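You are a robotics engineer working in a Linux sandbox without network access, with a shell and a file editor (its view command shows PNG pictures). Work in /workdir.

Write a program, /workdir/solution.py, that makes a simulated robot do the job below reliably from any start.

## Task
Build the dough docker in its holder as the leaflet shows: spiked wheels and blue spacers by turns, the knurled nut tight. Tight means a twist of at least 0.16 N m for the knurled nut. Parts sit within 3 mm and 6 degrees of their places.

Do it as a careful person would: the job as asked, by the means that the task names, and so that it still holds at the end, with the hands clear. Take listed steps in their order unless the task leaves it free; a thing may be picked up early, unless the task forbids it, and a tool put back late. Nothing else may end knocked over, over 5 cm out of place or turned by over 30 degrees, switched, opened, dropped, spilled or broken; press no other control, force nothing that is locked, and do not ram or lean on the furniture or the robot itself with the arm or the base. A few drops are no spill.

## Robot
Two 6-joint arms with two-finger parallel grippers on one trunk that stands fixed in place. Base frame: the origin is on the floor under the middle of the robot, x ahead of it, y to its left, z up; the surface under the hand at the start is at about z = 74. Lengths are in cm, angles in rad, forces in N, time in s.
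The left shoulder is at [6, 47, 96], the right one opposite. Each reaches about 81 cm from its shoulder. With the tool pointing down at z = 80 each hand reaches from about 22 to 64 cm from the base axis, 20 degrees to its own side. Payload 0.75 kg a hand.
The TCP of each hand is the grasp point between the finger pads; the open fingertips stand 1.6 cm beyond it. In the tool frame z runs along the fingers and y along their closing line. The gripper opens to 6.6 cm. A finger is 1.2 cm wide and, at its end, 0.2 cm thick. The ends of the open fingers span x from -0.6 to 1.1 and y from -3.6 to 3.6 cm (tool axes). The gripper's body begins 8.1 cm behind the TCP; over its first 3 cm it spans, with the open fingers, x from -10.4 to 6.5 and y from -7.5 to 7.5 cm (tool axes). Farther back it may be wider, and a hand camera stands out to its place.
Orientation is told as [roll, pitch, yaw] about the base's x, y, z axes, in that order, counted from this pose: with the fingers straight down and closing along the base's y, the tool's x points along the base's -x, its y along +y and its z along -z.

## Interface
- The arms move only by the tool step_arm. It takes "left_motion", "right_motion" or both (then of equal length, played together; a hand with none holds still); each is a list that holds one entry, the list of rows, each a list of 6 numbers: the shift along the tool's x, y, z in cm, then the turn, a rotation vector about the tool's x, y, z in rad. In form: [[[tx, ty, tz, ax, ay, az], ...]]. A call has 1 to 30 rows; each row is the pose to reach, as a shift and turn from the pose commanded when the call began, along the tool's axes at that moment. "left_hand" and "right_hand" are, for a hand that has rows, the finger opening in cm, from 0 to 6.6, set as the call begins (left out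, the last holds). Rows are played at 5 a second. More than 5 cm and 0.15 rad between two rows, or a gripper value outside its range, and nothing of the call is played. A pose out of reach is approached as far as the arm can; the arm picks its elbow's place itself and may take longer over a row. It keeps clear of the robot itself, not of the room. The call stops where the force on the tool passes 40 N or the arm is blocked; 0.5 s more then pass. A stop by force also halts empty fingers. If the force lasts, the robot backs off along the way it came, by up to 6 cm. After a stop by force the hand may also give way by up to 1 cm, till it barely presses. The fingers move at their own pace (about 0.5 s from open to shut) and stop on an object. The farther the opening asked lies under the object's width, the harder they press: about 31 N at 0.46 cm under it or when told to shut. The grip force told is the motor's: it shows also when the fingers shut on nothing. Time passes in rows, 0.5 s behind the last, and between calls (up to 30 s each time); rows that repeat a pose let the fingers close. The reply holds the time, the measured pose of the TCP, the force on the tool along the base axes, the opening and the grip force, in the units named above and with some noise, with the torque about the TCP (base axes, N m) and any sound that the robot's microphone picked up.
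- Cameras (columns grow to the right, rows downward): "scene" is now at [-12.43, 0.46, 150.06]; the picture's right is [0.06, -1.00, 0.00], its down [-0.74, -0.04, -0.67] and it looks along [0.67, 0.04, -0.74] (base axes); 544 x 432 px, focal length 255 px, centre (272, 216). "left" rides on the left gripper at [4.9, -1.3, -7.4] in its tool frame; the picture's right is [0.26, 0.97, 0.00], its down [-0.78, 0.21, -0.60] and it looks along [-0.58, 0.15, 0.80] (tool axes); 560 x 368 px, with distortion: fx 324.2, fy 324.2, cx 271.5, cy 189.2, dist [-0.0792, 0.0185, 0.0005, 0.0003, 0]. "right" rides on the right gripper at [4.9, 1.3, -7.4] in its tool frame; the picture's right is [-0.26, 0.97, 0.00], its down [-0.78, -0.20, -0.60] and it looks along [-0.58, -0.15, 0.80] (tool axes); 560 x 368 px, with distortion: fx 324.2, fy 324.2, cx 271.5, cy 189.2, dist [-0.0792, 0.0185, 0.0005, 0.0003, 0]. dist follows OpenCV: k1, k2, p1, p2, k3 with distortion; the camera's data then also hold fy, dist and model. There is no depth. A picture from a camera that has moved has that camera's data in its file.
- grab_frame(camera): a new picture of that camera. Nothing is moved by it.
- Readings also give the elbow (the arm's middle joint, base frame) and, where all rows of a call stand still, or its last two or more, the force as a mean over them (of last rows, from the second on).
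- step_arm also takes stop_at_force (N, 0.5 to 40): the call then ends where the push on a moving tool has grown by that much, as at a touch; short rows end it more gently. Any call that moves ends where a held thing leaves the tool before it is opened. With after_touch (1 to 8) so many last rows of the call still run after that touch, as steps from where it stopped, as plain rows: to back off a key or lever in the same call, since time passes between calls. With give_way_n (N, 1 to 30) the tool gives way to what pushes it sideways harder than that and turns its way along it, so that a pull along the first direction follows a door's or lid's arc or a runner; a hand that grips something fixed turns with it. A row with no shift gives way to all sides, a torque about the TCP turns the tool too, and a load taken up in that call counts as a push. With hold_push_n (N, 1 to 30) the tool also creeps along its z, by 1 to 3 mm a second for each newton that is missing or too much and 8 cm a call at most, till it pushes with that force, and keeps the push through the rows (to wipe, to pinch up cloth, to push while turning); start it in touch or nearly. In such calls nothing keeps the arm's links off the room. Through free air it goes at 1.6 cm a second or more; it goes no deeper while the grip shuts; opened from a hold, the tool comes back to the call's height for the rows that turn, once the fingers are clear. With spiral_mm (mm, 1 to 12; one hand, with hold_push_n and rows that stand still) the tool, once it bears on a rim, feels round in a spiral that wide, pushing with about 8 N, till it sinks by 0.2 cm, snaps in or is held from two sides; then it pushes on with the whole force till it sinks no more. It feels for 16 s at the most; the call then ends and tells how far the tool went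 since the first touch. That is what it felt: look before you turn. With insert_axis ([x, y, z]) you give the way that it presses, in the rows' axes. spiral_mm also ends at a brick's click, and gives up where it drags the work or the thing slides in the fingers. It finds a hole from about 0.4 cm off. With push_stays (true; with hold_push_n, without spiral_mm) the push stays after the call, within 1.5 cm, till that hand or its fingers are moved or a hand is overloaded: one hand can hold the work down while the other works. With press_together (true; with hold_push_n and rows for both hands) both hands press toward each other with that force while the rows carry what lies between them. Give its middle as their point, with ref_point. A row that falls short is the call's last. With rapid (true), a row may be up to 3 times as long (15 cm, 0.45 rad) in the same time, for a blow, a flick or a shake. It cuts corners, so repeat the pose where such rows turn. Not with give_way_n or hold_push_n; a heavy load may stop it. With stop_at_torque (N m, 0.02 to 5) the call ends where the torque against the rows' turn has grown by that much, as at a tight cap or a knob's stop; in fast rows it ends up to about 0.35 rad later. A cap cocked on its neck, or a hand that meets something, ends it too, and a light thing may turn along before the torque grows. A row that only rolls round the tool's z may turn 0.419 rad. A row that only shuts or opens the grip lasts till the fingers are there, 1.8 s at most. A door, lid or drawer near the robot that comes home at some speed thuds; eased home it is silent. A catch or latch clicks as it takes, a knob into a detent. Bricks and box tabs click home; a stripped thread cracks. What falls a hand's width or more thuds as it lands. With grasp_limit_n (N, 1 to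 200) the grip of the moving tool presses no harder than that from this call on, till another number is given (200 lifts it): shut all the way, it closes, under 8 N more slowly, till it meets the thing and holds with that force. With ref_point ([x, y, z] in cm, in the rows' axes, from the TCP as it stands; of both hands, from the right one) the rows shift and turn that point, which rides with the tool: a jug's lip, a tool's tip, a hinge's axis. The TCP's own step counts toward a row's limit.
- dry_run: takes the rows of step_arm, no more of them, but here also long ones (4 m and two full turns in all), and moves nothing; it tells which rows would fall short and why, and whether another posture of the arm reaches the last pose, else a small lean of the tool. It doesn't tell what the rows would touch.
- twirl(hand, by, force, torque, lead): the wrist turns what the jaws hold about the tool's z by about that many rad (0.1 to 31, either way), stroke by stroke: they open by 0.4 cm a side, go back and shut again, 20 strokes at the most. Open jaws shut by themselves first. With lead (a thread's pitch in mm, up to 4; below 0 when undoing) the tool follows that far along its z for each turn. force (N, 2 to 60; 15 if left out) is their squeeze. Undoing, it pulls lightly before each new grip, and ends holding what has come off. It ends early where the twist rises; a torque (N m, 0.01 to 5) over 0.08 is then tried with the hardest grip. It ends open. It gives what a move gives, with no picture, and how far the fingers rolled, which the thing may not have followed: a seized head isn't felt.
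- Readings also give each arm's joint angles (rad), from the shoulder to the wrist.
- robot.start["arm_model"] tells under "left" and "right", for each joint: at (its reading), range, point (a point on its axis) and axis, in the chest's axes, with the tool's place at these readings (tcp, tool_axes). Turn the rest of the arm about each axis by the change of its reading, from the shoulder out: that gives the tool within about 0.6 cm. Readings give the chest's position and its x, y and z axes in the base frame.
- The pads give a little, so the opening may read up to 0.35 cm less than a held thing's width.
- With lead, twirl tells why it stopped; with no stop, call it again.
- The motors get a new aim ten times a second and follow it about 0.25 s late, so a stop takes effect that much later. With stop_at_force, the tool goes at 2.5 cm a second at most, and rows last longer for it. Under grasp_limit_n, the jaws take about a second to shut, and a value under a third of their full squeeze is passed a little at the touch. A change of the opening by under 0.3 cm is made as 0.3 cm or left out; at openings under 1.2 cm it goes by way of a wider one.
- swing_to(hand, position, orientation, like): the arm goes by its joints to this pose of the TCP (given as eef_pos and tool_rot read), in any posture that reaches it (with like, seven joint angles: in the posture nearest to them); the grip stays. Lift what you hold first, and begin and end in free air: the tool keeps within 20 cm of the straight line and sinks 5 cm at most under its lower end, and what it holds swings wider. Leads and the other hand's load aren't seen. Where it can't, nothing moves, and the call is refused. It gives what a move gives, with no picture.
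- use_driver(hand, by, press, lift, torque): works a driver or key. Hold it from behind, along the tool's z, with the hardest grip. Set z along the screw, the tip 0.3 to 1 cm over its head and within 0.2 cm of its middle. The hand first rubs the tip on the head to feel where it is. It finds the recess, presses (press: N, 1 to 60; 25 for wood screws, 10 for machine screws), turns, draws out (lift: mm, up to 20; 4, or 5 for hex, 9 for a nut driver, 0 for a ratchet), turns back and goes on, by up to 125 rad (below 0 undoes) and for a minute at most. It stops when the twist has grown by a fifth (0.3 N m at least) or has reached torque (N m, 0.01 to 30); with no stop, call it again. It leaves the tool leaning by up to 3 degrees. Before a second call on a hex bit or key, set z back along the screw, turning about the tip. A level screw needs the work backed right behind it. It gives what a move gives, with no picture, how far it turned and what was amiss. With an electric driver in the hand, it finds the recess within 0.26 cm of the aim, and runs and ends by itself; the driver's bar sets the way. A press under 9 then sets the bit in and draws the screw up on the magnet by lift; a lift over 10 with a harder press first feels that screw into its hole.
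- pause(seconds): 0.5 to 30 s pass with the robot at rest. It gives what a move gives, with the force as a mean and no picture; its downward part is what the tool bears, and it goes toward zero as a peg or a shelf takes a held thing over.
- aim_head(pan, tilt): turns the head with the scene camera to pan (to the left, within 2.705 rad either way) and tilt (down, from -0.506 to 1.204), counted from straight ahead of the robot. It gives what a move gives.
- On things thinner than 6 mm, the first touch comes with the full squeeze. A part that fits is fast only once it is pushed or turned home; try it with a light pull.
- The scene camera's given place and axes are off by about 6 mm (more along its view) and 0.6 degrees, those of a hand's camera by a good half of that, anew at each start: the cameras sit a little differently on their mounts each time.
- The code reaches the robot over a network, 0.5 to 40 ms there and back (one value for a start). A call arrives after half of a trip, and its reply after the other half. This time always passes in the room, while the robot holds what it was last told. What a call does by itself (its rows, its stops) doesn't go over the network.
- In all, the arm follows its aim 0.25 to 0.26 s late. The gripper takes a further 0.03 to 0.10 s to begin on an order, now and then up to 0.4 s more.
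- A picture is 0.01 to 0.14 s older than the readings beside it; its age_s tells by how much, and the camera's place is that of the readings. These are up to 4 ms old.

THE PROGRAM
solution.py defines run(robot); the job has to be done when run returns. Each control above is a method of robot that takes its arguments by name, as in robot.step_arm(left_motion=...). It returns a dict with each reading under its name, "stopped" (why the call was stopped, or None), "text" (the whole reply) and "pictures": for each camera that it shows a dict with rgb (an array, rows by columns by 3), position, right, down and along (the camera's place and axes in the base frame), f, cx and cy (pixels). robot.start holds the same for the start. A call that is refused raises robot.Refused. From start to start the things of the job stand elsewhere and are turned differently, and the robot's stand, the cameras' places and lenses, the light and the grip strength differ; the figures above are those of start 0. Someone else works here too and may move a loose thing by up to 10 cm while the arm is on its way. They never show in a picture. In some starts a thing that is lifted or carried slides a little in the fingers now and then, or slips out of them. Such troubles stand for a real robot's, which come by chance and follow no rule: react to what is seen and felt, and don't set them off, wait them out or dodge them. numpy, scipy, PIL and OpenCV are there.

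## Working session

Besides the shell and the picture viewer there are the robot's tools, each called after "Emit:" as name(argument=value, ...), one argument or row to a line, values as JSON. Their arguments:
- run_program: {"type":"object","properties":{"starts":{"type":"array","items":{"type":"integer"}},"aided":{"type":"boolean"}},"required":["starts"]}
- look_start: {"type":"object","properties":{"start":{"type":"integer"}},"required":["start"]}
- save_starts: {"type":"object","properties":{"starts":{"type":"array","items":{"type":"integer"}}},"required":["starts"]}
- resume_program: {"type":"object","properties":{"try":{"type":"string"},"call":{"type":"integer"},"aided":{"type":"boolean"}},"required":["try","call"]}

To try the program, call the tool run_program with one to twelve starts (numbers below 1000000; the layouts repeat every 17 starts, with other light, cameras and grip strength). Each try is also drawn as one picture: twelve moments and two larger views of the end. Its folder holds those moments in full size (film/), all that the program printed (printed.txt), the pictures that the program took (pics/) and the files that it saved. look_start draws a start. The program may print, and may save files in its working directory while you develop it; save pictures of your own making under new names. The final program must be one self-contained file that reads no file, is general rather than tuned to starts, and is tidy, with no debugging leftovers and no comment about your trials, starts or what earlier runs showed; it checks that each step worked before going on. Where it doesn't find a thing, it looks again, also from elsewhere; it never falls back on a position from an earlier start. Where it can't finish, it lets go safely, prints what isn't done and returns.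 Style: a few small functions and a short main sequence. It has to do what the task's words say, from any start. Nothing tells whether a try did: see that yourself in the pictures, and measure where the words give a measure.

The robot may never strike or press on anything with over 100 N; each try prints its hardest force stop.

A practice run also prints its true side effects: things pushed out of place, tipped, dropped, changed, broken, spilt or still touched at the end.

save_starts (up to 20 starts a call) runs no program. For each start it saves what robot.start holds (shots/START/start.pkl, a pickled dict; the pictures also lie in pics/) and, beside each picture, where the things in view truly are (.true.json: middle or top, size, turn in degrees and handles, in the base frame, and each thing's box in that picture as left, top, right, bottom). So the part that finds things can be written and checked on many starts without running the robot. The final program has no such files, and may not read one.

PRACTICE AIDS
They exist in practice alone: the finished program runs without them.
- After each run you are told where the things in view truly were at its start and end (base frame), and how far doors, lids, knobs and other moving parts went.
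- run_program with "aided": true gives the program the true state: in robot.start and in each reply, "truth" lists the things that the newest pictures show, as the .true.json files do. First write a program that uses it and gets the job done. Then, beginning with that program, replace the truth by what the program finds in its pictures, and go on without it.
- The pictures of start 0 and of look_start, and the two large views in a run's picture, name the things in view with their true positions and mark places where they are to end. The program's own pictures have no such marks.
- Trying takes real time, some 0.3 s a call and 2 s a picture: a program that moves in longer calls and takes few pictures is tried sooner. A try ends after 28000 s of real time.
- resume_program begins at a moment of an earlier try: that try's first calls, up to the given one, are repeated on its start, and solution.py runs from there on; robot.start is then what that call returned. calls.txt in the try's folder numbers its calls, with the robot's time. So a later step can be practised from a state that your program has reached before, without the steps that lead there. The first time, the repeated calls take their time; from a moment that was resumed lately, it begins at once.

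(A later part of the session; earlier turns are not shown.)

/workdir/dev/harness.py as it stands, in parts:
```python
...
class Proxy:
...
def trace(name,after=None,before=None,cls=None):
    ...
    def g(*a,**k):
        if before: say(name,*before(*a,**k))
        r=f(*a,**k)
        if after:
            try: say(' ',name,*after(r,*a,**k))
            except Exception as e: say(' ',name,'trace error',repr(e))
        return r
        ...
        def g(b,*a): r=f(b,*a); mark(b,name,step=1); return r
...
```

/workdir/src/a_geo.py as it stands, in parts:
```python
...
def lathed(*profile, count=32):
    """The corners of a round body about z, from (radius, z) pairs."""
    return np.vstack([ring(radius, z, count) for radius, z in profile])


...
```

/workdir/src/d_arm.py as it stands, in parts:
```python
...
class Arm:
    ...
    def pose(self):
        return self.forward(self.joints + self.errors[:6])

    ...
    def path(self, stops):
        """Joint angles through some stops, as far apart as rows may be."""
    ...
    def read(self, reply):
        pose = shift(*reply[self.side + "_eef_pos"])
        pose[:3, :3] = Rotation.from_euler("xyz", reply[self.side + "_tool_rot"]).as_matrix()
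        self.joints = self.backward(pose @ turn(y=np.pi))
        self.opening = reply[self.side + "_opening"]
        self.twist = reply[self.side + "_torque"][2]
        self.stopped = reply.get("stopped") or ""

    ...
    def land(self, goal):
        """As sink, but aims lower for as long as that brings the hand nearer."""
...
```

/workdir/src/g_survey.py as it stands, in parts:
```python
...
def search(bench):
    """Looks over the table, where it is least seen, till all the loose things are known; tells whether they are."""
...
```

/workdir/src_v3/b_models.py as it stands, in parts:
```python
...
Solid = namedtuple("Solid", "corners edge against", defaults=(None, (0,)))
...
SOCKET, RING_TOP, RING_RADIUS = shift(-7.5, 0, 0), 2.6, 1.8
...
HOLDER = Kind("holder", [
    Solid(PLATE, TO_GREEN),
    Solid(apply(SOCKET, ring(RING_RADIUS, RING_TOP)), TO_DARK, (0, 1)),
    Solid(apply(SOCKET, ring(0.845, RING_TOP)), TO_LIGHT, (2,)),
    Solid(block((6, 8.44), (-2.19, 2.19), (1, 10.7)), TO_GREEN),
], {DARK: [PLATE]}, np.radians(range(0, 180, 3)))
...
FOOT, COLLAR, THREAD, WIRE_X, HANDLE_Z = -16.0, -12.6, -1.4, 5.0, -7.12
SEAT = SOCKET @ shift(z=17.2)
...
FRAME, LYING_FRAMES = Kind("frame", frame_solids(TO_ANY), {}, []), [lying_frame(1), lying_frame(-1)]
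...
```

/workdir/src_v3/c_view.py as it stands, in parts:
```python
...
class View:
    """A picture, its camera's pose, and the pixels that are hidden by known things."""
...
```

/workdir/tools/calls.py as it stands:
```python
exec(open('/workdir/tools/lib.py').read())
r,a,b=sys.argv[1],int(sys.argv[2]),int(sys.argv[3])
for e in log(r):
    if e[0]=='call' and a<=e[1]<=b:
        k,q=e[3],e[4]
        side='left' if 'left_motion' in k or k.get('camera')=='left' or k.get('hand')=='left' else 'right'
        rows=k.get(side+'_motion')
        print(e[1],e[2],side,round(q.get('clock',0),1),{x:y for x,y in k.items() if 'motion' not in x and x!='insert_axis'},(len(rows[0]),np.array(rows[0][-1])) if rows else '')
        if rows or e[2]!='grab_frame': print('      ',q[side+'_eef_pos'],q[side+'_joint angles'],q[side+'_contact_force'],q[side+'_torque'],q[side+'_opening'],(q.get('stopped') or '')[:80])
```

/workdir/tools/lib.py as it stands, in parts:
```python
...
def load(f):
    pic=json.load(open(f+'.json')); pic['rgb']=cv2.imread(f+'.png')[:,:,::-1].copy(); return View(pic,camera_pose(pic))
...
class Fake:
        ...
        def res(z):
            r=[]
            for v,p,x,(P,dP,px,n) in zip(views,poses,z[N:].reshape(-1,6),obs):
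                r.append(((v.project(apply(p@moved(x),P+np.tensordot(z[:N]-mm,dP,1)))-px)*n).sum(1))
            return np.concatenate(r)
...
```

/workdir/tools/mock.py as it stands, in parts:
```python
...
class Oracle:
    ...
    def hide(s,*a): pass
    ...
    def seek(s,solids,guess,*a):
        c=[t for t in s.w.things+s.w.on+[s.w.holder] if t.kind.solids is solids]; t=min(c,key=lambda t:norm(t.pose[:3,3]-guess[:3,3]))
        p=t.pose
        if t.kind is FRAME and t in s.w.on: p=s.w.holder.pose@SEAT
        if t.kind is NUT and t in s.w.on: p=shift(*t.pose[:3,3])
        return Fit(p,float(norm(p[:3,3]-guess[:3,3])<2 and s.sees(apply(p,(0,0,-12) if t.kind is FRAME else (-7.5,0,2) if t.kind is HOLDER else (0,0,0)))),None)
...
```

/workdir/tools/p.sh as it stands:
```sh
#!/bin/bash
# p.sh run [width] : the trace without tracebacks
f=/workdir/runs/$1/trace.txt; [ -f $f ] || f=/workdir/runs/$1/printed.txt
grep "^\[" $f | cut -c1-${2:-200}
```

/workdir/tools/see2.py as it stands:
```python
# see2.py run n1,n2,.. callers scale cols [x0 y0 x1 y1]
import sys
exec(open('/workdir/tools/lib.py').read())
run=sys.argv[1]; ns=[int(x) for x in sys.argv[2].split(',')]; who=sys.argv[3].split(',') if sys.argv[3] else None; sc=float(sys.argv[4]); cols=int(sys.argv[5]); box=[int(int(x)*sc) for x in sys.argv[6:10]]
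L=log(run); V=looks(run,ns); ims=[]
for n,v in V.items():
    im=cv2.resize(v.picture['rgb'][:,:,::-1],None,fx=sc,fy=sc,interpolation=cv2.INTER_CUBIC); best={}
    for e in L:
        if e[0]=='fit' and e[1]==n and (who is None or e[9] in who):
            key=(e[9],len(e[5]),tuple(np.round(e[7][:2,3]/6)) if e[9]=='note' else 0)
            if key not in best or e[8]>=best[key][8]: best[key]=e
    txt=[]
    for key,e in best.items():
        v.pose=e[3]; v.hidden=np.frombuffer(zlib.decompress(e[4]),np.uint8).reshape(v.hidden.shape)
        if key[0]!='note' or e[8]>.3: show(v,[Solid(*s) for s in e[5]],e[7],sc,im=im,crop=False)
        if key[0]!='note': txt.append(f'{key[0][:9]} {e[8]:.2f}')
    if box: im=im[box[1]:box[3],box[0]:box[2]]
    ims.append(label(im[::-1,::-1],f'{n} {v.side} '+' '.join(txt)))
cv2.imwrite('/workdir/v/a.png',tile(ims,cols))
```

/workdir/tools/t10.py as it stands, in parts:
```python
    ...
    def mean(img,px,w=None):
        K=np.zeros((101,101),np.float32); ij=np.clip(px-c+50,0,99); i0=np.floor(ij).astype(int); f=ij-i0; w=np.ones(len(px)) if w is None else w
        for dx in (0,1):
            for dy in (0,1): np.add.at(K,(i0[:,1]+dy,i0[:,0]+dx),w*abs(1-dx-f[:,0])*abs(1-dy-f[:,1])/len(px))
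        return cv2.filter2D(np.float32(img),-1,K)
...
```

```bash
cd /workdir; cat > tools/t16.py <<'E'
exec(open('/workdir/tools/lib.py').read())
D=pickle.load(open('/workdir/v/seats.pkl','rb'))[::int(sys.argv[1])]
spread=eval(sys.argv[2]); res=[]
for d in D:
    v=View(d['pic'],d['pose']); v.hidden=d['hidden'].copy()
    seat=d['holder']@SEAT
    if d['who']=='bring_over': v.hide([Solid(lathed((2.8 if len(d['part'][0])>2 else 1.4,0),(2.8 if len(d['part'][0])>2 else 1.4,1.5)))],d['part'][1],2)
    v.hide(FRAME.solids+[Solid(lathed((2.8,COLLAR),(2.8,0)))],seat,4)
    f=v.seek(HOLDER.solids,d['holder'],spread,.8)
    s=f.pose@SOCKET; s=s[:3,3]
    R=d['holder'][:2,:2]
    e0=(d['tip']-seat[:3,3])[:2]@R; e1=(d['tip']-s)[:2]@R
    sd=np.sqrt(np.diag(f.covariance))[:3] if f.covariance is not None else np.zeros(3)
    res.append((d['who']=='sight_nut',f.support,*e0,*e1,*sd))
    if len(sys.argv)>3: print(d['r'],d['n'],d['who'],d['side'],round(f.support,2),e0,e1,sd,round(s[2],2))
R=np.array(res)
for k in (0,1):
    a=R[R[:,0]==k]; g=a[:,1]>.6; print(k,len(a),g.sum(),'global rms',np.sqrt((a[:,2:4]**2).mean(0)),'max',abs(a[:,2:4]).max(0),'local rms',np.sqrt((a[g,4:6]**2).mean(0)),'max',abs(a[g,4:6]).max(0))
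E
python3 tools/t16.py 3 "[.5,.5,.15,.01,.01,.02]" v | cut -c10-
```

```text
0 98 bring_over left 0.99 [-0.03  0.05] [-0.07  0.01] [0.11 0.05 0.12] 74.1
0 121 bring_over left 0.98 [ 0.07 -0.04] [ 0.04 -0.  ] [0.07 0.03 0.11] 74.04
0 161 bring_over left 0.96 [ 0.05 -0.02] [ 0.1  -0.02] [0.03 0.02 0.06] 74.15
0 184 bring_over left 0.95 [ 0.02 -0.02] [-0.02  0.01] [0.11 0.07 0.15] 74.02
0 245 bring_over left 0.98 [0.05 0.  ] [0.08 0.01] [0.04 0.03 0.07] 74.11
0 268 bring_over left 0.96 [ 0.03 -0.02] [0.08 0.02] [0.07 0.06 0.12] 74.08
0 360 sight_nut left 0.97 [ 0.08 -0.19] [-0.05  0.02] [0.11 0.06 0.12] 73.95
0 380 sight_nut left 0.98 [ 0.07 -0.11] [-0.04  0.11] [0.08 0.05 0.12] 73.93
10 137 bring_over left 0.97 [-0.29  0.05] [0.01 0.08] [0.07 0.05 0.14] 74.04
10 161 bring_over right 0.98 [-0.24  0.17] [-0.27  0.08] [0.12 0.04 0.14] 74.06
10 203 bring_over right 0.96 [-0.29  0.01] [-0.32 -0.05] [0.1  0.03 0.13] 73.79
10 219 bring_over right 0.92 [-0.11  0.2 ] [-0.23 -0.02] [0.06 0.04 0.1 ] 74.0
10 261 bring_over right 0.98 [-0.01  0.02] [-0.25 -0.01] [0.09 0.02 0.13] 73.79
10 285 bring_over left 1.0 [-0.1   0.04] [0.03 0.01] [0.05 0.04 0.13] 74.01
10 327 bring_over left 0.99 [-0.1   0.01] [-0.08 -0.06] [0.05 0.03 0.12] 73.9
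10 351 bring_over right 0.85 [0.02 0.  ] [-0.11  0.09] [0.05 0.09 0.15] 74.0
12 111 bring_over left 0.99 [-0.03 -0.  ] [-0.06 -0.01] [0.14 0.02 0.13] 74.02
12 134 bring_over left 0.98 [-0.1 -0. ] [-0.04  0.01] [0.08 0.04 0.11] 74.03
12 195 bring_over left 0.99 [-0.06 -0.03] [-0.04 -0.01] [0.12 0.03 0.12] 74.02
12 219 bring_over right 0.95 [ 0.09 -0.16] [ 0.1  -0.05] [0.09 0.03 0.13] 73.98
12 274 bring_over right 0.97 [ 0.2  -0.25] [ 0.08 -0.  ] [0.05 0.02 0.12] 74.11
12 298 bring_over left 0.97 [-0.13  0.21] [0.01 0.03] [0.13 0.08 0.15] 73.99
12 332 bring_over right 0.98 [0.05 0.03] [0.07 0.04] [0.07 0.02 0.12] 74.01
12 360 bring_over right 0.96 [0.04 0.07] [0.07 0.03] [0.06 0.03 0.13] 73.98
12 389 sight_nut left 1.0 [-0.14  0.08] [-0.14  0.03] [0.5  0.07 0.11] 73.92
12 404 sight_nut left 1.0 [-0.07  0.1 ] [-0.07  0.08] [0.5  0.07 0.11] 73.91
13 114 bring_over left 1.0 [-0.06  0.04] [-0.19  0.03] [0.05 0.05 0.15] 74.0
13 157 bring_over left 0.83 [-0.1   0.04] [-0.03  0.03] [0.08 0.04 0.15] 74.06
13 180 bring_over left 1.0 [-0.06  0.04] [-0.24  0.03] [0.04 0.06 0.15] 73.99
13 221 bring_over left 0.92 [-0.11  0.03] [-0.03 -0.18] [0.03 0.03 0.09] 74.09
13 244 bring_over left 0.97 [-0.1   0.03] [0.03 0.02] [0.03 0.05 0.08] 74.06
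14 201 bring_over left 0.98 [-0.05  0.54] [-0.05 -0.08] [0.09 0.03 0.13] 73.99
14 224 bring_over left 0.84 [0.08 0.47] [-0.08 -0.14] [0.05 0.06 0.15] 73.98
14 267 bring_over right 1.0 [-0.17  0.06] [-0.17 -0.36] [0.5  0.03 0.14] 73.92
14 300 bring_over left 0.95 [-0.03  0.51] [-0.12 -0.16] [0.06 0.05 0.15] 73.98
14 349 bring_over left 1.0 [0.18 0.66] [ 0.17 -0.38] [0.5  0.02 0.13] 73.93
14 373 bring_over right 1.0 [0.01 0.12] [0.04 0.02] [0.19 0.05 0.14] 74.0
15 168 bring_over left 0.88 [-0.09 -0.27] [-0.06 -0.07] [0.08 0.04 0.13] 74.08
15 210 bring_over left 0.88 [-0.04 -0.34] [-0.02 -0.12] [0.06 0.02 0.1 ] 74.13
15 235 bring_over right 0.93 [-0.12 -0.22] [-0.12 -0.09] [0.07 0.02 0.12] 74.0
15 276 bring_over left 1.0 [-0.15 -0.26] [0.1  0.19] [0.05 0.03 0.14] 73.95
15 299 bring_over left 1.0 [-0.15 -0.29] [-0.15 -0.04] [0.5  0.05 0.15] 74.0
3 142 bring_over left 0.97 [-0.02 -0.01] [-0.01 -0.03] [0.04 0.02 0.08] 74.08
3 178 bring_over left 0.8 [ 0.07 -0.01] [ 0.07 -0.03] [0.5  0.05 0.15] 74.0
3 218 bring_over left 1.0 [ 0.03 -0.03] [0.49 0.03] [0.5  0.04 0.13] 73.98
3 242 bring_over right 1.0 [0.18 0.05] [ 0.18 -0.03] [0.5  0.07 0.15] 74.0
3 284 bring_over left 0.96 [ 0.03 -0.05] [ 0.03 -0.01] [0.05 0.02 0.08] 74.08
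3 307 bring_over left 0.97 [ 0.04 -0.07] [ 0.02 -0.01] [0.12 0.07 0.15] 74.0
3 338 sight_nut left 1.0 [ 0.02 -0.05] [0.02 0.02] [0.5  0.06 0.12] 73.97
3 355 sight_nut left 1.0 [-0.05 -0.01] [-0.19  0.04] [0.11 0.05 0.12] 73.94
3 387 sight_nut left 1.0 [ 0.03 -0.01] [0.09 0.03] [0.03 0.06 0.09] 74.02
4 112 bring_over left 0.95 [-0.07  0.04] [-0.05  0.07] [0.11 0.04 0.13] 74.01
4 152 bring_over left 0.98 [0.05 0.03] [0.02 0.01] [0.12 0.04 0.12] 74.0
4 175 bring_over left 0.98 [0.03 0.05] [0.05 0.04] [0.05 0.03 0.1 ] 73.98
4 250 bring_over left 1.0 [ 0.01 -0.05] [ 0.01 -0.02] [0.5  0.03 0.14] 73.99
4 273 bring_over left 1.0 [-0.02 -0.08] [-0.02  0.04] [0.5  0.05 0.15] 74.0
4 327 bring_over left 1.0 [ 0.06 -0.07] [ 0.05 -0.01] [0.12 0.03 0.12] 73.99
4 350 bring_over left 0.99 [-0.06 -0.04] [-0.04  0.04] [0.04 0.03 0.08] 74.06
5 135 bring_over left 0.85 [-0.01  0.11] [-0.01  0.26] [0.5  0.04 0.14] 73.92
5 158 bring_over left 1.0 [-0.02  0.08] [-0.02  0.01] [0.5  0.05 0.15] 74.0
5 198 bring_over left 0.93 [0.03 0.08] [0.03 0.29] [0.5  0.05 0.15] 74.0
5 222 bring_over left 0.98 [-0.   -0.02] [ 0.05 -0.  ] [0.03 0.02 0.08] 74.06
6 177 bring_over left 0.93 [ 0.03 -0.01] [0.08 0.01] [0.05 0.02 0.09] 73.98
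6 201 bring_over left 0.97 [-0.01  0.09] [0.05 0.08] [0.15 0.07 0.15] 74.0
6 241 bring_over left 0.98 [0.04 0.03] [-0.02 -0.01] [0.16 0.03 0.13] 74.01
6 264 bring_over left 0.99 [-0.01 -0.01] [0.03 0.02] [0.04 0.03 0.08] 74.02
6 305 bring_over right 0.88 [ 0.13 -0.11] [ 0.15 -0.01] [0.07 0.03 0.13] 74.1
6 321 bring_over right 1.0 [ 0.1  -0.08] [ 0.27 -0.11] [0.05 0.07 0.15] 74.0
6 364 bring_over right 0.91 [ 0.06 -0.18] [ 0.01 -0.03] [0.07 0.03 0.13] 74.14
6 378 sight_nut left 1.0 [-0.13 -0.04] [-0.13  0.05] [0.5  0.07 0.11] 73.93
6 400 sight_nut left 1.0 [-0.11 -0.  ] [-0.11  0.06] [0.5  0.08 0.12] 73.94
6 417 sight_nut left 1.0 [-0.1   0.04] [-0.11  0.11] [0.5  0.07 0.11] 73.92
8 137 bring_over left 0.96 [-0.16 -0.17] [-0.02 -0.13] [0.11 0.06 0.13] 73.97
8 161 bring_over left 0.85 [-0.19 -0.16] [-0.06 -0.38] [0.07 0.04 0.13] 74.05
8 215 bring_over left 0.93 [-1.35 -0.42] [-1.35 -0.06] [0.5  0.03 0.14] 73.95
8 242 bring_over left 1.0 [-1.36 -0.48] [-1.36 -0.32] [0.5  0.05 0.15] 74.0
8 295 bring_over left 0.88 [-1.25 -0.48] [-0.37 -0.44] [0.12 0.11 0.13] 74.06
8 319 bring_over right 0.9 [-0.28 -0.08] [-0.21 -0.19] [0.05 0.04 0.11] 74.4
8 379 bring_over right 0.96 [-0.13  0.02] [-0.13 -0.06] [0.5  0.03 0.13] 73.84
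lobal rms [0.3 0.2] max [1.36 0.66] local rms [0.26 0.13] max [1.36 0.44]
lobal rms [0.09 0.08] max [0.14 0.19] local rms [0.11 0.07] max [0.19 0.11]
```

```bash
cd /workdir; for s in 0 3 4 5 6 8 9 10 12 13 14 15; do echo "== $s"; tools/p.sh 038_start$s 150 | grep -E "SETBACK|!!" | grep -v "torque grew" | sed 's/; the commanded pose.*//; s/@ attempt>//'; done
```

```text
== 0
[43 109s]   !! step_arm stopped in row 7 (left hand): the held thing left the tool
[294 455s] SETBACK the nut did not go onto the tip seat_nut
[308 496s] SETBACK the nut did not go onto the tip seat_nut
[430 700s]   !! step_arm stopped in row 4 (left hand): the held thing left the tool
== 3
[55 135s]   !! step_arm stopped in row 9 (left hand): the held thing left the tool
[67 166s]   !! step_arm stopped in row 8 (left hand): the held thing left the tool
[69 168s]   !! step_arm stopped in row 1 (left hand): the force on the tool passed its limit at 40 N (the readings are from after the stop); the comma
[162 314s]   !! step_arm stopped in row 6 (left hand): the held thing left the tool
[163 316s] SETBACK something slipped out of the left hand thread_part>bring_over>sight_tip>travel>follow>play
== 4
[55 134s]   !! step_arm stopped in row 14 (left hand): the held thing left the tool
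[193 337s] SETBACK the fingers did not get hold thread_part>fetch>pick>take>shut_on
[355 583s] SETBACK the nut did not go onto the tip seat_nut
[369 618s] SETBACK the nut did not go onto the tip seat_nut
[394 674s] SETBACK the nut did not go onto the tip seat_nut
[407 703s]   !! step_arm stopped in row 3 (left hand): it sank and bears again, or is held from two sides
[420 720s] SETBACK the fingers did not get hold tighten>grip_nut>shut_on
== 5
[24 68s] SETBACK the holder is not where it was set_frame>bring_holder>pull
[36 104s]   !! step_arm stopped in row 9 (left hand): the held thing left the tool
[60 156s]   !! step_arm stopped in row 8 (left hand): the held thing left the tool
[306 508s] SETBACK the axle's tip is not where it should be seat_nut>bring_over>sight_tip
[319 536s]   !! step_arm stopped in row 3 (left hand): it sank and bears again, or is held from two sides
[334 563s] SETBACK the nut is not to be seen on the axle tighten>grip_nut>sight_nut
[387 662s] SETBACK the nut is not to be seen on the axle tighten>grip_nut>sight_nut
[395 682s] SETBACK the nut is not to be seen on the axle tighten>sight_nut
== 6
[312 537s] SETBACK the spacer did not slide onto the axle thread_part
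== 8
[173 329s] SETBACK the wheel is not where it was thread_part>fetch>pick>measure
[288 489s] SETBACK the axle's tip is not where it should be thread_part>bring_over>sight_tip
[341 575s] SETBACK the axle's tip is not where it should be thread_part>bring_over>sight_tip
[372 630s] SETBACK the axle's tip is not where it should be seat_nut>bring_over>sight_tip
[386 676s] SETBACK the nut did not go onto the tip seat_nut
== 9
[56 136s] SETBACK the axle's tip is not where it should be set_frame>hand_over>sight_tip
[69 168s] SETBACK the axle's tip is not where it should be set_frame>hand_over>sight_tip
[93 214s] SETBACK the axle's tip is not where it should be set_frame>hand_over>sight_tip
[117 264s] SETBACK the frame is not to be seen over the holder set_frame>insert>sight_frame
[124 285s] SETBACK the frame is not to be seen over the holder set_frame>insert>sight_frame
== 10
[74 157s] SETBACK the holder is not where it was set_frame>bring_holder>pull
[210 374s] SETBACK the spacer did not slide onto the axle thread_part
[356 603s] SETBACK the nut did not go onto the tip seat_nut
[367 628s] SETBACK the axle's tip is not where it should be seat_nut>bring_over>sight_tip
[391 684s]   !! step_arm stopped in row 3 (right hand): it sank and bears again, or is held from two sides
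[402 701s] SETBACK the fingers did not get hold tighten>grip_nut>shut_on
== 12
[57 142s]   !! step_arm stopped in row 13 (left hand): the held thing left the tool
[253 431s] SETBACK the spacer is not where it was thread_part>fetch>move_part>pick>measure
[260 452s] SETBACK found no way to grip the next thing thread_part>fetch>pick
[325 565s] SETBACK the nut did not go onto the tip seat_nut
[339 610s] SETBACK the nut did not go onto the tip seat_nut
[447 800s]   !! step_arm stopped in row 4 (left hand): the held thing left the tool
== 13
[214 375s]   !! step_arm None ["left hand out of reach, approached as far as the arm can: row 2 (row 2: the arm would meet the robot's body; short by 
[216 377s]   !! step_arm None ["left hand out of reach, approached as far as the arm can: row 1 (row 1: the arm would meet the robot's body; short by 
[217 378s]   !! step_arm None ["left hand out of reach, approached as far as the arm can: row 1 (row 1: the arm would meet the robot's body; short by 
[261 435s]   !! step_arm stopped in row 1 (left hand): the force on the tool passed its limit at 40 N (the readings are from after the stop); the comm
[266 441s] SETBACK the spacer is not to be seen in the hand thread_part>bring_over
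[275 464s] SETBACK the spacer is not to be seen in the hand thread_part>bring_over
[287 493s] SETBACK the spacer is not where it was thread_part>fetch>pick>measure
[298 511s]   !! step_arm None ["right hand out of reach, approached as far as the arm can: row 1 (row 1: the arm would meet the robot's body; short by
[301 516s]   !! step_arm stopped in row 6 (right hand): the held thing left the tool
[302 518s] SETBACK something slipped out of the right hand thread_part>bring_over>sight_tip>travel>follow>play
[309 533s] SETBACK the spacer is not where it was thread_part>fetch>pick>measure
== 14
[135 255s] SETBACK the axle's tip is not where it should be thread_part>bring_over>sight_tip
[194 354s] SETBACK the wheel did not slide onto the axle thread_part
[291 499s] SETBACK the axle's tip is not where it should be thread_part>bring_over>sight_tip
[321 550s] SETBACK the axle's tip is not where it should be thread_part>bring_over>sight_tip
[385 666s] SETBACK the nut is not to be seen on the axle tighten>grip_nut>sight_nut
== 15
[33 72s]   !! step_arm stopped in row 5 (right hand): the held thing left the tool
[34 74s] SETBACK something slipped out of the right hand set_frame>bring_holder>move_part>put_down>travel>follow>play
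[312 549s] SETBACK the spacer is not where it was thread_part>fetch>pick>measure
[422 759s] SETBACK found no way to grip the next thing thread_part>fetch>move_part>pick
[542 1008s] SETBACK found no way to grip the next thing thread_part>fetch>move_part>pick
[578 1098s] SETBACK the spacer is not where it was thread_part>fetch>pick>measure
```

```bash
cd /workdir; tools/p.sh 038_start13 200 | awk -F'[][ ]' '$2>=205 && $2<=312'; python3 tools/calls.py 038_start13 211 218;  python3 tools/calls.py 038_start13 254 262
```

```text
[205 363s]     sink 0.01 [0.01 0.01 0.01] [-0.3, -0.4, 0.7] 
[206 364s]     sink 0.04 [ 0.04 -0.04  0.04] [0.3, 0.2, 0.6] 
[207 366s]     sink 0.03 [0.04 0.   0.03] [0.1, -0.9, 1.2] 
[211 371s]   tops_stack True 0.0 0.86 ([34.3, -2.0, 84.1], 165.0, 0)
[211 371s] == mark put on wheel 3
[213 374s]   measure left lean 0.45 spacer [20.36  8.54 73.39] moved 0.2 true ([20.5, 8.6, 74.5], 59.0, 0)
[214 375s]   !! step_arm None ["left hand out of reach, approached as far as the arm can: row 2 (row 2: the arm would meet the robot's body; short by 0.6 cm and 0.017 rad)"]
[216 377s]   !! step_arm None ["left hand out of reach, approached as far as the arm can: row 1 (row 1: the arm would meet the robot's body; short by 0.3 cm and 0.0 rad)"]
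[217 378s]   !! step_arm None ["left hand out of reach, approached as far as the arm can: row 1 (row 1: the arm would meet the robot's body; short by 0.8 cm and 0.0 rad)"]
[217 378s]   land 0.84 [0.36 0.3  0.84] [-1.6, 2.4, 1.4]
[218 379s]   shut_on 2.0 1.75 33.2
[223 385s]   find_tip [34.07 -2.08 91.16] off [-0.02 -0.09 -0.04] score 0.94
[226 389s]   bring_over left 0.45 {2: 0.9} [0.23 0.01 2.37] ([34.4, -2.0, 92.5], 112.0, 0) ([35.6, 6.9, 83.2], 81.0, 0)
[227 390s]     sink -0.08 [ 0.03  0.04 -0.08] [0.9, 0.2, 1.0] 
[228 391s]     sink -0.04 [ 0.05  0.02 -0.04] [0.6, -0.7, 1.0] 
[229 393s]     sink 0.02 [ 0.12 -0.03  0.02] [0.0, -0.4, 1.3] 
[233 398s]   tops_stack True 0.26 0.75 ([34.3, -2.0, 85.3], 112.0, 0)
[233 398s] == mark put on spacer 3
[235 402s]   measure left lean 0.45 wheel [30.18 24.85 74.  ] moved 0.2 true ([30.3, 25.0, 74.7], -90.0, 0)
[238 405s]   land -0.06 [ 0.02  0.01 -0.06] [-0.2, 0.4, 1.1]
[239 407s]   shut_on 5.6 5.34 33.2
[244 413s]   find_tip [34.07 -2.08 91.14] off [-0.02 -0.09 -0.06] score 0.89
[247 417s]   bring_over left 0.45 {14: 0.81} [-0.11  0.    1.88] ([34.3, -2.0, 92.5], -45.0, 1) ([35.6, 6.9, 83.2], 81.0, 0)
[248 418s]     sink 0.15 [-0.14  0.02  0.15] [0.7, -0.4, 1.3] 
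[249 420s]     sink 0.28 [-0.12  0.01  0.28] [-0.2, -0.5, 1.6] 
[250 421s]     sink 0.34 [-0.09 -0.03  0.34] [1.2, -0.2, 1.1] 
[254 426s]   tops_stack True 0.0 0.86 ([34.2, -1.9, 86.5], -45.0, 0)
[254 426s] == mark put on wheel 4
[256 429s]   measure left lean 0.46 spacer [24.84  2.81 73.51] moved 0.1 true ([25.0, 2.9, 74.5], -176.0, 0)
[260 434s]   land 0.29 [ 0.36 -0.02  0.29] [-2.1, 11.1, 16.5]
[261 435s]   !! step_arm stopped in row 1 (left hand): the force on the tool passed its limit at 40 N (the readings are from after the stop); the commanded pose is now the measured one []
[261 435s]   shut_on 2.0 2.18 0.1
[266 441s]   find_tip [34.05 -2.1  91.04] off [-0.04 -0.11 -0.16] score 0.81
[266 441s] SETBACK the spacer is not to be seen in the hand @ attempt>thread_part>bring_over
[268 445s]   locate_holder [35.37  5.46] 81.1 true ([35.4, 5.5, 79.4], 81.0, 0)
[270 451s]   learn_from_holder True {13: 0.85}
[270 451s]   calibrate right [35.27  5.08] 81.0 true ([35.4, 5.5, 79.4], 81.0, 0)
[270 451s]   search True {'wheel': 1, 'spacer': 1, 'nut': 1}
[275 464s]   find_tip [33.98 -2.15 91.2 ] off [-0.12  0.18 -0.  ] score 0.75
[275 464s] SETBACK the spacer is not to be seen in the hand @ attempt>thread_part>bring_over
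[277 470s]   locate_holder [35.36  5.49] 81.1 true ([35.4, 5.5, 79.4], 81.0, 0)
[279 476s]   learn_from_holder True {13: 0.85}
[279 476s]   calibrate right [35.25  4.87] 81.1 true ([35.4, 5.5, 79.4], 81.0, 0)
[283 488s]   land -0.1 [-0.1  -0.11 -0.1 ] [-2.6, -0.1, 1.7]
[285 491s]   put_down [32.89 42.89]
[285 491s]   search True {'wheel': 1, 'spacer': 2, 'nut': 1}
[287 493s] SETBACK the spacer is not where it was @ attempt>thread_part>fetch>pick>measure
[289 495s]   locate_holder [35.37  5.45] 81.0 true ([35.4, 5.5, 79.4], 81.0, 0)
[291 498s]   learn_from_holder True {13: 0.97}
[291 498s]   calibrate left [35.05  4.94] 81.0 true ([35.4, 5.5, 79.4], 81.0, 0)
[291 498s]   search True {'wheel': 1, 'spacer': 1, 'nut': 1}
[294 506s]   measure right lean 0.02 spacer [25.03  2.66 73.87] moved 0.3 true ([25.2, 2.9, 74.5], -174.0, 0)
[298 511s]   !! step_arm None ["right hand out of reach, approached as far as the arm can: row 1 (row 1: the arm would meet the robot's body; short by 0.4 cm and 0.017 rad)"]
[298 511s]   land 0.22 [-0.02 -0.03  0.22] [-1.1, -3.5, 0.9]
[299 513s]   shut_on 2.0 1.77 33.2
[301 516s]   !! step_arm stopped in row 6 (right hand): the held thing left the tool; the commanded pose is now the measured one []
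[302 518s] SETBACK something slipped out of the right hand @ attempt>thread_part>bring_over>sight_tip>travel>follow>play
[304 521s]   locate_holder [35.37  5.49] 81.1 true ([35.4, 5.5, 79.4], 81.0, 0)
[306 524s]   learn_from_holder True {13: 0.97}
[306 524s]   calibrate left [35.09  4.87] 81.0 true ([35.4, 5.5, 79.4], 81.0, 0)
[306 524s]   search True {'wheel': 1, 'spacer': 1, 'nut': 1}
[309 533s] SETBACK the spacer is not where it was @ attempt>thread_part>fetch>pick>measure
[309 533s] end; real 984 cpu 62
211 grab_frame left 0 {'camera': 'left'} 
212 step_arm left 373.9 {'left_hand': 6.6} (8, array([-18.68,   9.37,   8.42,  -0.42,  -0.29,   0.65]))
       [22.56, 10.51, 80.01] [0.934, 0.435, 0.0, 1.991, 0.665, 0.752, 1.319] [-0.3, -0.8, 1.2] [0.04, 0.0, 0.07] 6.6 
213 grab_frame left 0 {'camera': 'left'} 
214 step_arm left 375.0 {'left_hand': 3.8} (3, array([-0.12, -0.3 ,  2.49, -0.02,  0.  ,  0.04]))
       [22.05, 10.2, 78.13] [0.946, 0.49, 0.0, 1.979, 0.689, 0.733, 1.267] [-0.7, 2.5, 0.6] [-0.02, -0.04, -0.01] 3.81 
215 step_arm left 376.1 {'left_hand': 3.8} (3, array([ 0.06, -0.02,  2.16, -0.01, -0.  ,  0.01]))
       [21.28, 9.55, 76.1] [0.97, 0.552, 0.0, 1.962, 0.721, 0.702, 1.237] [-1.9, 1.5, 2.0] [0.02, -0.01, -0.05] 3.81 
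216 step_arm left 376.9 {} (3, array([ 0.01, -0.08,  1.22,  0.01,  0.  , -0.  ]))
       [21.29, 9.46, 75.84] [0.972, 0.56, 0.0, 1.958, 0.726, 0.698, 1.234] [-1.4, 1.4, 1.2] [0.01, 0.06, 0.03] 3.81 
217 step_arm left 377.6 {} (4, array([-0.15, -0.03,  1.79,  0.  , -0.  ,  0.  ]))
       [21.3, 9.45, 75.84] [0.972, 0.56, 0.0, 1.958, 0.726, 0.698, 1.234] [-1.6, 2.4, 1.4] [0.01, 0.03, -0.01] 3.81 
218 step_arm left 379.2 {'left_hand': 0.0} (4, array([-0., -0.,  0., -0.,  0.,  0.]))
       [21.31, 9.4, 75.83] [0.972, 0.562, 0.0, 1.955, 0.726, 0.698, 1.234] [-1.9, 1.9, 1.6] [0.04, -0.04, 0.06] 1.75 
254 grab_frame left 0 {'camera': 'left'} 
255 step_arm left 429.3 {'left_hand': 6.6} (11, array([-15.22,   6.03,  11.47,  -0.14,  -0.28,   0.22]))
       [26.21, 5.25, 79.81] [0.979, 0.494, 0.0, 1.892, 0.677, 0.541, 1.836] [0.7, 0.4, 1.5] [-0.01, 0.05, -0.02] 6.6 
256 grab_frame left 0 {'camera': 'left'} 
257 step_arm left 430.6 {'left_hand': 3.8} (3, array([-0.07,  0.34,  2.14,  0.03,  0.  , -0.07]))
       [25.6, 4.41, 77.97] [1.014, 0.538, 0.0, 1.897, 0.724, 0.461, 1.874] [-0.5, -0.2, 0.6] [0.01, 0.05, -0.04] 3.81 
258 step_arm left 431.6 {'left_hand': 3.8} (2, array([-0.06,  0.15,  1.27, -0.01, -0.  ,  0.02]))
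       [25.03, 4.49, 76.47] [1.026, 0.572, 0.0, 1.894, 0.728, 0.449, 1.868] [-1.6, 2.0, 1.7] [-0.03, 0.06, -0.02] 3.81 
259 step_arm left 432.9 {} (4, array([ 0.27, -0.15,  1.6 ,  0.  ,  0.01,  0.  ]))
       [25.28, 3.6, 75.45] [1.028, 0.616, 0.0, 1.859, 0.77, 0.438, 1.826] [-2.7, 9.3, 10.3] [0.1, -0.13, 0.11] 3.76 
260 step_arm left 433.8 {} (2, array([-0.5 ,  0.21,  0.37, -0.  , -0.01, -0.  ]))
       [25.36, 3.55, 75.42] [1.028, 0.618, 0.0, 1.857, 0.775, 0.436, 1.813] [-2.1, 11.1, 16.5] [0.16, 0.3, -0.21] 3.86 
261 step_arm left 434.6 {'left_hand': 0.0} (4, array([0., 0., 0., 0., 0., 0.]))
       [25.3, 3.45, 75.42] [1.028, 0.62, 0.0, 1.857, 0.784, 0.435, 1.801] [-0.7, 0.4, -1.0] [-0.02, 0.03, -0.02] 2.18 stopped in row 1 (left hand): the force on the tool passed its limit at 40 N (th
262 step_arm left 436.1 {} (5, array([ 2.6 , -0.35, -5.6 ,  0.01,  0.02, -0.  ]))
       [25.53, 3.83, 80.75] [1.016, 0.485, 0.0, 1.862, 0.637, 0.545, 1.965] [-0.1, -0.3, -1.9] [-0.02, -0.04, -0.03] 2.18 
```

```bash
cd /workdir; tools/p.sh 038_start15 200 | awk -F'[][ ]' '($2>=22 && $2<=60)||($2>=305 && $2<=330)'; echo; tools/p.sh 038_start12 200 | awk -F'[][ ]' '$2>=248 && $2<=275'; echo;  tools/p.sh 038_start4 200 | awk -F'[][ ]' '$2>=184 && $2<=226'; echo; tools/p.sh 038_start8 200 | awk -F'[][ ]' '$2>=168 && $2<=218'
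```

```text
[23 52s]   learn_from_holder True {4: 0.95}
[25 55s]   learn_from_holder True {4: 0.99}
[25 55s]   calibrate right [47.43 -8.58] -150.3 true ([46.9, -8.3, 79.4], -150.0, 0)
[25 55s]   search True {'frame': 1, 'wheel': 5, 'spacer': 4, 'nut': 1}
[25 55s] == mark find the things
[25 55s]   plan_pull [-14.  12.   0.] [('spacer', array([30.85, -6.51])), ('wheel', array([43.78, 10.64]))]
[27 62s]   measure right lean 0.01 spacer [30.87 -6.54 73.74] moved 0.0 true ([30.2, -6.3, 74.5], -93.0, 0)
[30 66s]   land -0.02 [ 0.08 -0.12 -0.02] [-2.2, -2.5, 1.2]
[31 68s]   shut_on 2.0 1.87 33.3
[33 72s]   !! step_arm stopped in row 5 (right hand): the held thing left the tool; the commanded pose is now the measured one []
[34 74s] SETBACK something slipped out of the right hand @ attempt>set_frame>bring_holder>move_part>put_down>travel>follow>play
[36 78s]   locate_holder [48.37 -8.15] -149.9 true ([46.9, -8.3, 79.4], -150.0, 0)
[38 84s]   learn_from_holder True {4: 1.0}
[38 84s]   calibrate right [47.49 -8.62] -150.2 true ([46.9, -8.3, 79.4], -150.0, 0)
[305 534s]     sink 0.1 [0.05 0.02 0.1 ] [0.2, -0.4, 0.7] 
[309 539s]   tops_stack True 0.0 0.48 ([40.0, 5.5, 86.5], 165.0, 0)
[309 539s] == mark put on wheel 4
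[312 549s] SETBACK the spacer is not where it was @ attempt>thread_part>fetch>pick>measure
[314 554s]   locate_holder [39.72 -1.56] -103.5 true ([38.3, -1.7, 79.4], -103.0, 0)
[316 559s]   learn_from_holder False {13: 0.84}
[318 562s]   learn_from_holder True {13: 1.0}
[318 562s]   calibrate right [38.67 -2.27] -103.4 true ([38.3, -1.7, 79.4], -103.0, 0)

[251 425s]   tops_stack True 0.0 0.44 ([40.6, 6.2, 86.5], -135.0, 0)
[251 425s] == mark put on wheel 4
[253 431s] SETBACK the spacer is not where it was @ attempt>thread_part>fetch>move_part>pick>measure
[255 436s]   locate_holder [43.07 -0.72] -62.3 true ([44.1, -0.4, 79.4], -62.0, 0)
[257 441s]   learn_from_holder True {13: 0.94}
[257 441s]   calibrate right [44.   -0.54] -62.1 true ([44.1, -0.4, 79.4], -62.0, 0)
[257 441s]   search True {'spacer': 1, 'wheel': 1, 'nut': 1}
[260 452s]   measure left lean 0.46 spacer [34.91  3.65 73.69] moved 0.2 true ([34.9, 3.6, 74.5], 86.0, 0)
[260 452s] SETBACK found no way to grip the next thing @ attempt>thread_part>fetch>pick
[262 457s]   locate_holder [43.07 -0.71] -62.3 true ([44.1, -0.4, 79.4], -62.0, 0)
[264 463s]   learn_from_holder True {13: 0.92}
[264 463s]   calibrate right [43.95 -0.56] -62.1 true ([44.1, -0.4, 79.4], -62.0, 0)
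[264 463s]   search True {'wheel': 1, 'spacer': 1, 'nut': 1}
[266 466s]   measure right lean 0.45 spacer [34.85  3.47 73.43] moved 0.1 true ([34.9, 3.6, 74.5], 86.0, 0)
[270 471s]   land 0.41 [-0.08  0.11  0.41] [-10.3, -17.6, 17.7]
[271 472s]   shut_on 2.0 1.89 32.7

[185 325s]   tops_stack True 0.31 0.24 ([45.7, 10.8, 82.9], -173.0, 0)
[185 325s] == mark put on spacer 2
[187 328s]   measure left lean 0.44 wheel [43.93 32.57 73.84] moved 0.0 true ([43.9, 32.0, 74.7], -91.0, 0)
[190 332s]   land 0.14 [ 0.15 -0.13  0.14] [-0.5, 0.0, 1.1]
[193 337s] SETBACK the fingers did not get hold @ attempt>thread_part>fetch>pick>take>shut_on
[195 340s]   locate_holder [47.6  4.6] -66.8 true ([48.7, 3.8, 79.4], -67.0, 0)
[197 345s]   learn_from_holder False {13: 0.93}
[199 347s]   learn_from_holder False {13: 0.77}
[201 352s]   locate_holder [47.59  4.6 ] -66.8 true ([48.7, 3.8, 79.4], -67.0, 0)
[203 358s]   learn_from_holder True {13: 1.0}
[203 358s]   calibrate left [49.24  4.47] -65.9 true ([48.7, 3.8, 79.4], -67.0, 0)
[219 393s]   search True {'wheel': 3, 'spacer': 2, 'nut': 1}
[221 396s]   measure left lean 0.46 wheel [44.99 24.86 73.8 ] moved 1.1 true ([44.8, 24.2, 74.7], 177.0, 0)
[225 401s]   land -0.05 [ 0.03  0.1  -0.05] [-0.5, 1.2, 1.1]
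[226 402s]   shut_on 5.6 5.35 27.0

[171 326s]   tops_stack True 0.36 0.6 ([40.6, 8.5, 80.5], -48.0, 0)
[171 326s] == mark put on spacer 1
[173 329s] SETBACK the wheel is not where it was @ attempt>thread_part>fetch>pick>measure
[175 334s]   locate_holder [41.14  1.71] -91.2 true ([40.5, 1.0, 79.4], -91.0, 0)
[177 338s]   learn_from_holder False {13: 0.93}
[179 340s]   learn_from_holder False {13: 0.89}
[181 345s]   locate_holder [41.13  1.68] -91.3 true ([40.5, 1.0, 79.4], -91.0, 0)
[183 351s]   learn_from_holder False {13: 1.0}
[185 354s]   learn_from_holder True {13: 0.79}
[185 354s]   calibrate left [41.48 -1.04] -91.2 true ([40.5, 1.0, 79.4], -91.0, 0)
[185 354s]   search True {'wheel': 4, 'spacer': 3, 'nut': 1}
[187 361s]   measure left lean 0.44 wheel [24.16 12.27 73.83] moved 0.5 true ([23.7, 13.0, 74.7], 166.0, 0)
[190 364s]   land 0.0 [0.06 0.04 0.  ] [1.2, -1.0, 3.6]
[191 366s]   shut_on 5.6 5.33 33.0
[196 375s]   find_tip [41.22  7.86 91.13] off [-0.42  1.4  -0.07] score 0.64
[199 379s]   bring_over left 0.46 {14: 0.74} [-0.1   0.01  1.79] ([40.8, 8.6, 92.6], -45.0, 2) ([40.4, -0.4, 83.2], -92.0, 0)
[200 380s]     sink 0.05 [ 0.07 -0.02  0.05] [0.2, -0.6, 1.5] 
[201 382s]     sink 0.19 [ 0.   -0.01  0.19] [1.0, -0.3, 2.2] 
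[202 383s]     sink 0.1 [-0.04 -0.08  0.1 ] [-0.3, -0.7, 1.1] 
[206 388s]   tops_stack True 0.0 0.5 ([40.7, 8.5, 81.7], -43.0, 0)
[206 388s] == mark put on wheel 2
[208 392s]   measure left lean 0.44 spacer [30.17 -9.4  73.93] moved 1.7 true ([30.1, -8.5, 74.5], 92.0, 0)
[211 395s]   land 0.04 [0.02 0.12 0.04] [-2.0, 3.7, 1.4]
[212 396s]   shut_on 2.0 1.89 33.2
[217 402s]   find_tip [41.24  7.84 91.1 ] off [-0.39  1.38 -0.1 ] score 0.68
```

```bash
cd /workdir; python3 tools/see2.py 038_start8 173,177,179,183,185 learn_from_holder,measure 1 3; cp v/a.png v/b.png; python3 tools/see2.py 038_start4 197,199,203 learn_from_holder 1 3; python3 -c "
import cv2,numpy as np
a=cv2.imread('/workdir/v/b.png'); b=cv2.imread('/workdir/v/a.png'); cv2.imwrite('/workdir/v/a.png',np.vstack([a,b]))"
```

```text
(no output)
```

View /workdir/v/a.png

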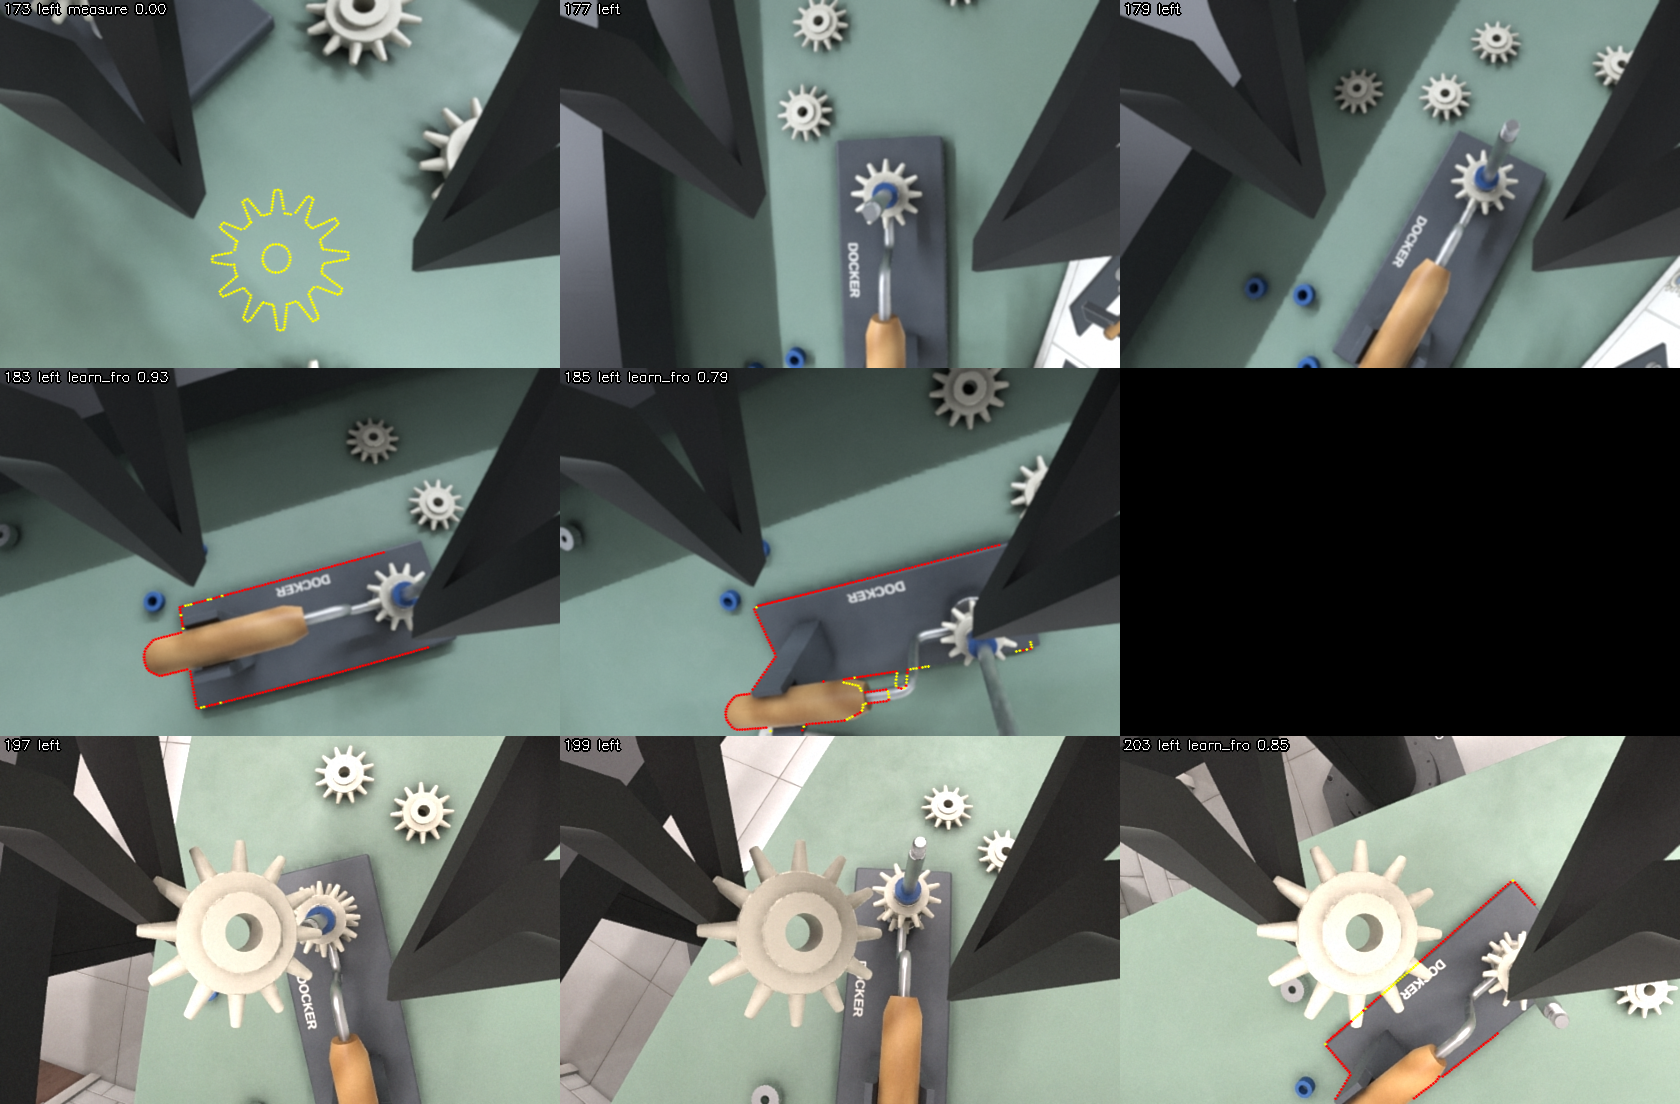

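```bash
cd /workdir; cat > tools/t17.py <<'E'
exec(open('/workdir/tools/lib.py').read())
import re
for r in sorted(glob.glob('/workdir/runs/038_*')):
    T=open(r+'/trace.txt').read().split('\n'); out={}
    for i,l in enumerate(T):
        m=re.search(r'measure (\w+) lean (\S+) (\w+) \[(.*?)\]',l)
        if m:
            p=[float(x) for x in m[4].split()]; land=[x for x in T[i+1:i+4] if ' land ' in x][:1]; sh=[x for x in T[i+1:i+5] if 'shut_on' in x][:1]
            hi=land[0].split()[3] if land else '-'; fz=float(land[0].rsplit(',',1)[1][:-1]) if land else 0
            out.setdefault((m[3],m[1][0]),[]).append(f"{p[2]-74:+.2f}/{hi}/{fz:.0f}N/{sh[0].split()[4] if sh else '-'}")
    print(os.path.basename(r))
    for k in sorted(out): print('   ',*k,'  '.join(out[k]))
E
python3 tools/t17.py; python3 tools/calls.py 038_start4 189 192
```

```text
189 step_arm left 330.6 {'left_hand': 6.6} (2, array([-0.17, -0.12,  1.2 ,  0.01,  0.01,  0.01]))
       [43.26, 30.39, 76.88] [0.621, 0.627, 0.0, 1.765, -0.517, 0.977, -0.901] [-0.4, 0.2, 1.6] [0.02, 0.05, -0.04] 6.57 
190 step_arm left 331.9 {} (4, array([ 0.08,  0.15,  1.45, -0.01, -0.  , -0.  ]))
       [43.76, 30.9, 75.75] [0.604, 0.651, 0.0, 1.766, -0.534, 0.939, -0.897] [-0.5, 0.0, 1.1] [0.03, 0.01, -0.02] 6.57 
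191 step_arm left 333.4 {'left_hand': 0.0} (4, array([ 0.,  0.,  0.,  0.,  0., -0.]))
       [43.89, 30.88, 75.97] [0.606, 0.646, 0.0, 1.768, -0.541, 0.937, -0.892] [0.2, -0.3, 9.3] [0.1, 0.26, 0.06] 3.53 
192 step_arm left 335.8 {'left_hand': 6.6} (4, array([ 0.,  0.,  0.,  0.,  0., -0.]))
       [43.88, 30.87, 76.01] [0.606, 0.646, 0.0, 1.768, -0.541, 0.941, -0.894] [-1.1, 0.5, 0.0] [0.0, -0.06, -0.01] 6.6 Traceback (most recent call last):
  File "/workdir/tools/t17.py", line 4, in <module>
    T=open(r+'/trace.txt').read().split('\n'); out={}
      ~~~~^^^^^^^^^^^^^^^^
FileNotFoundError: [Errno 2] No such file or directory: '/workdir/runs/038_start0/trace.txt'
```

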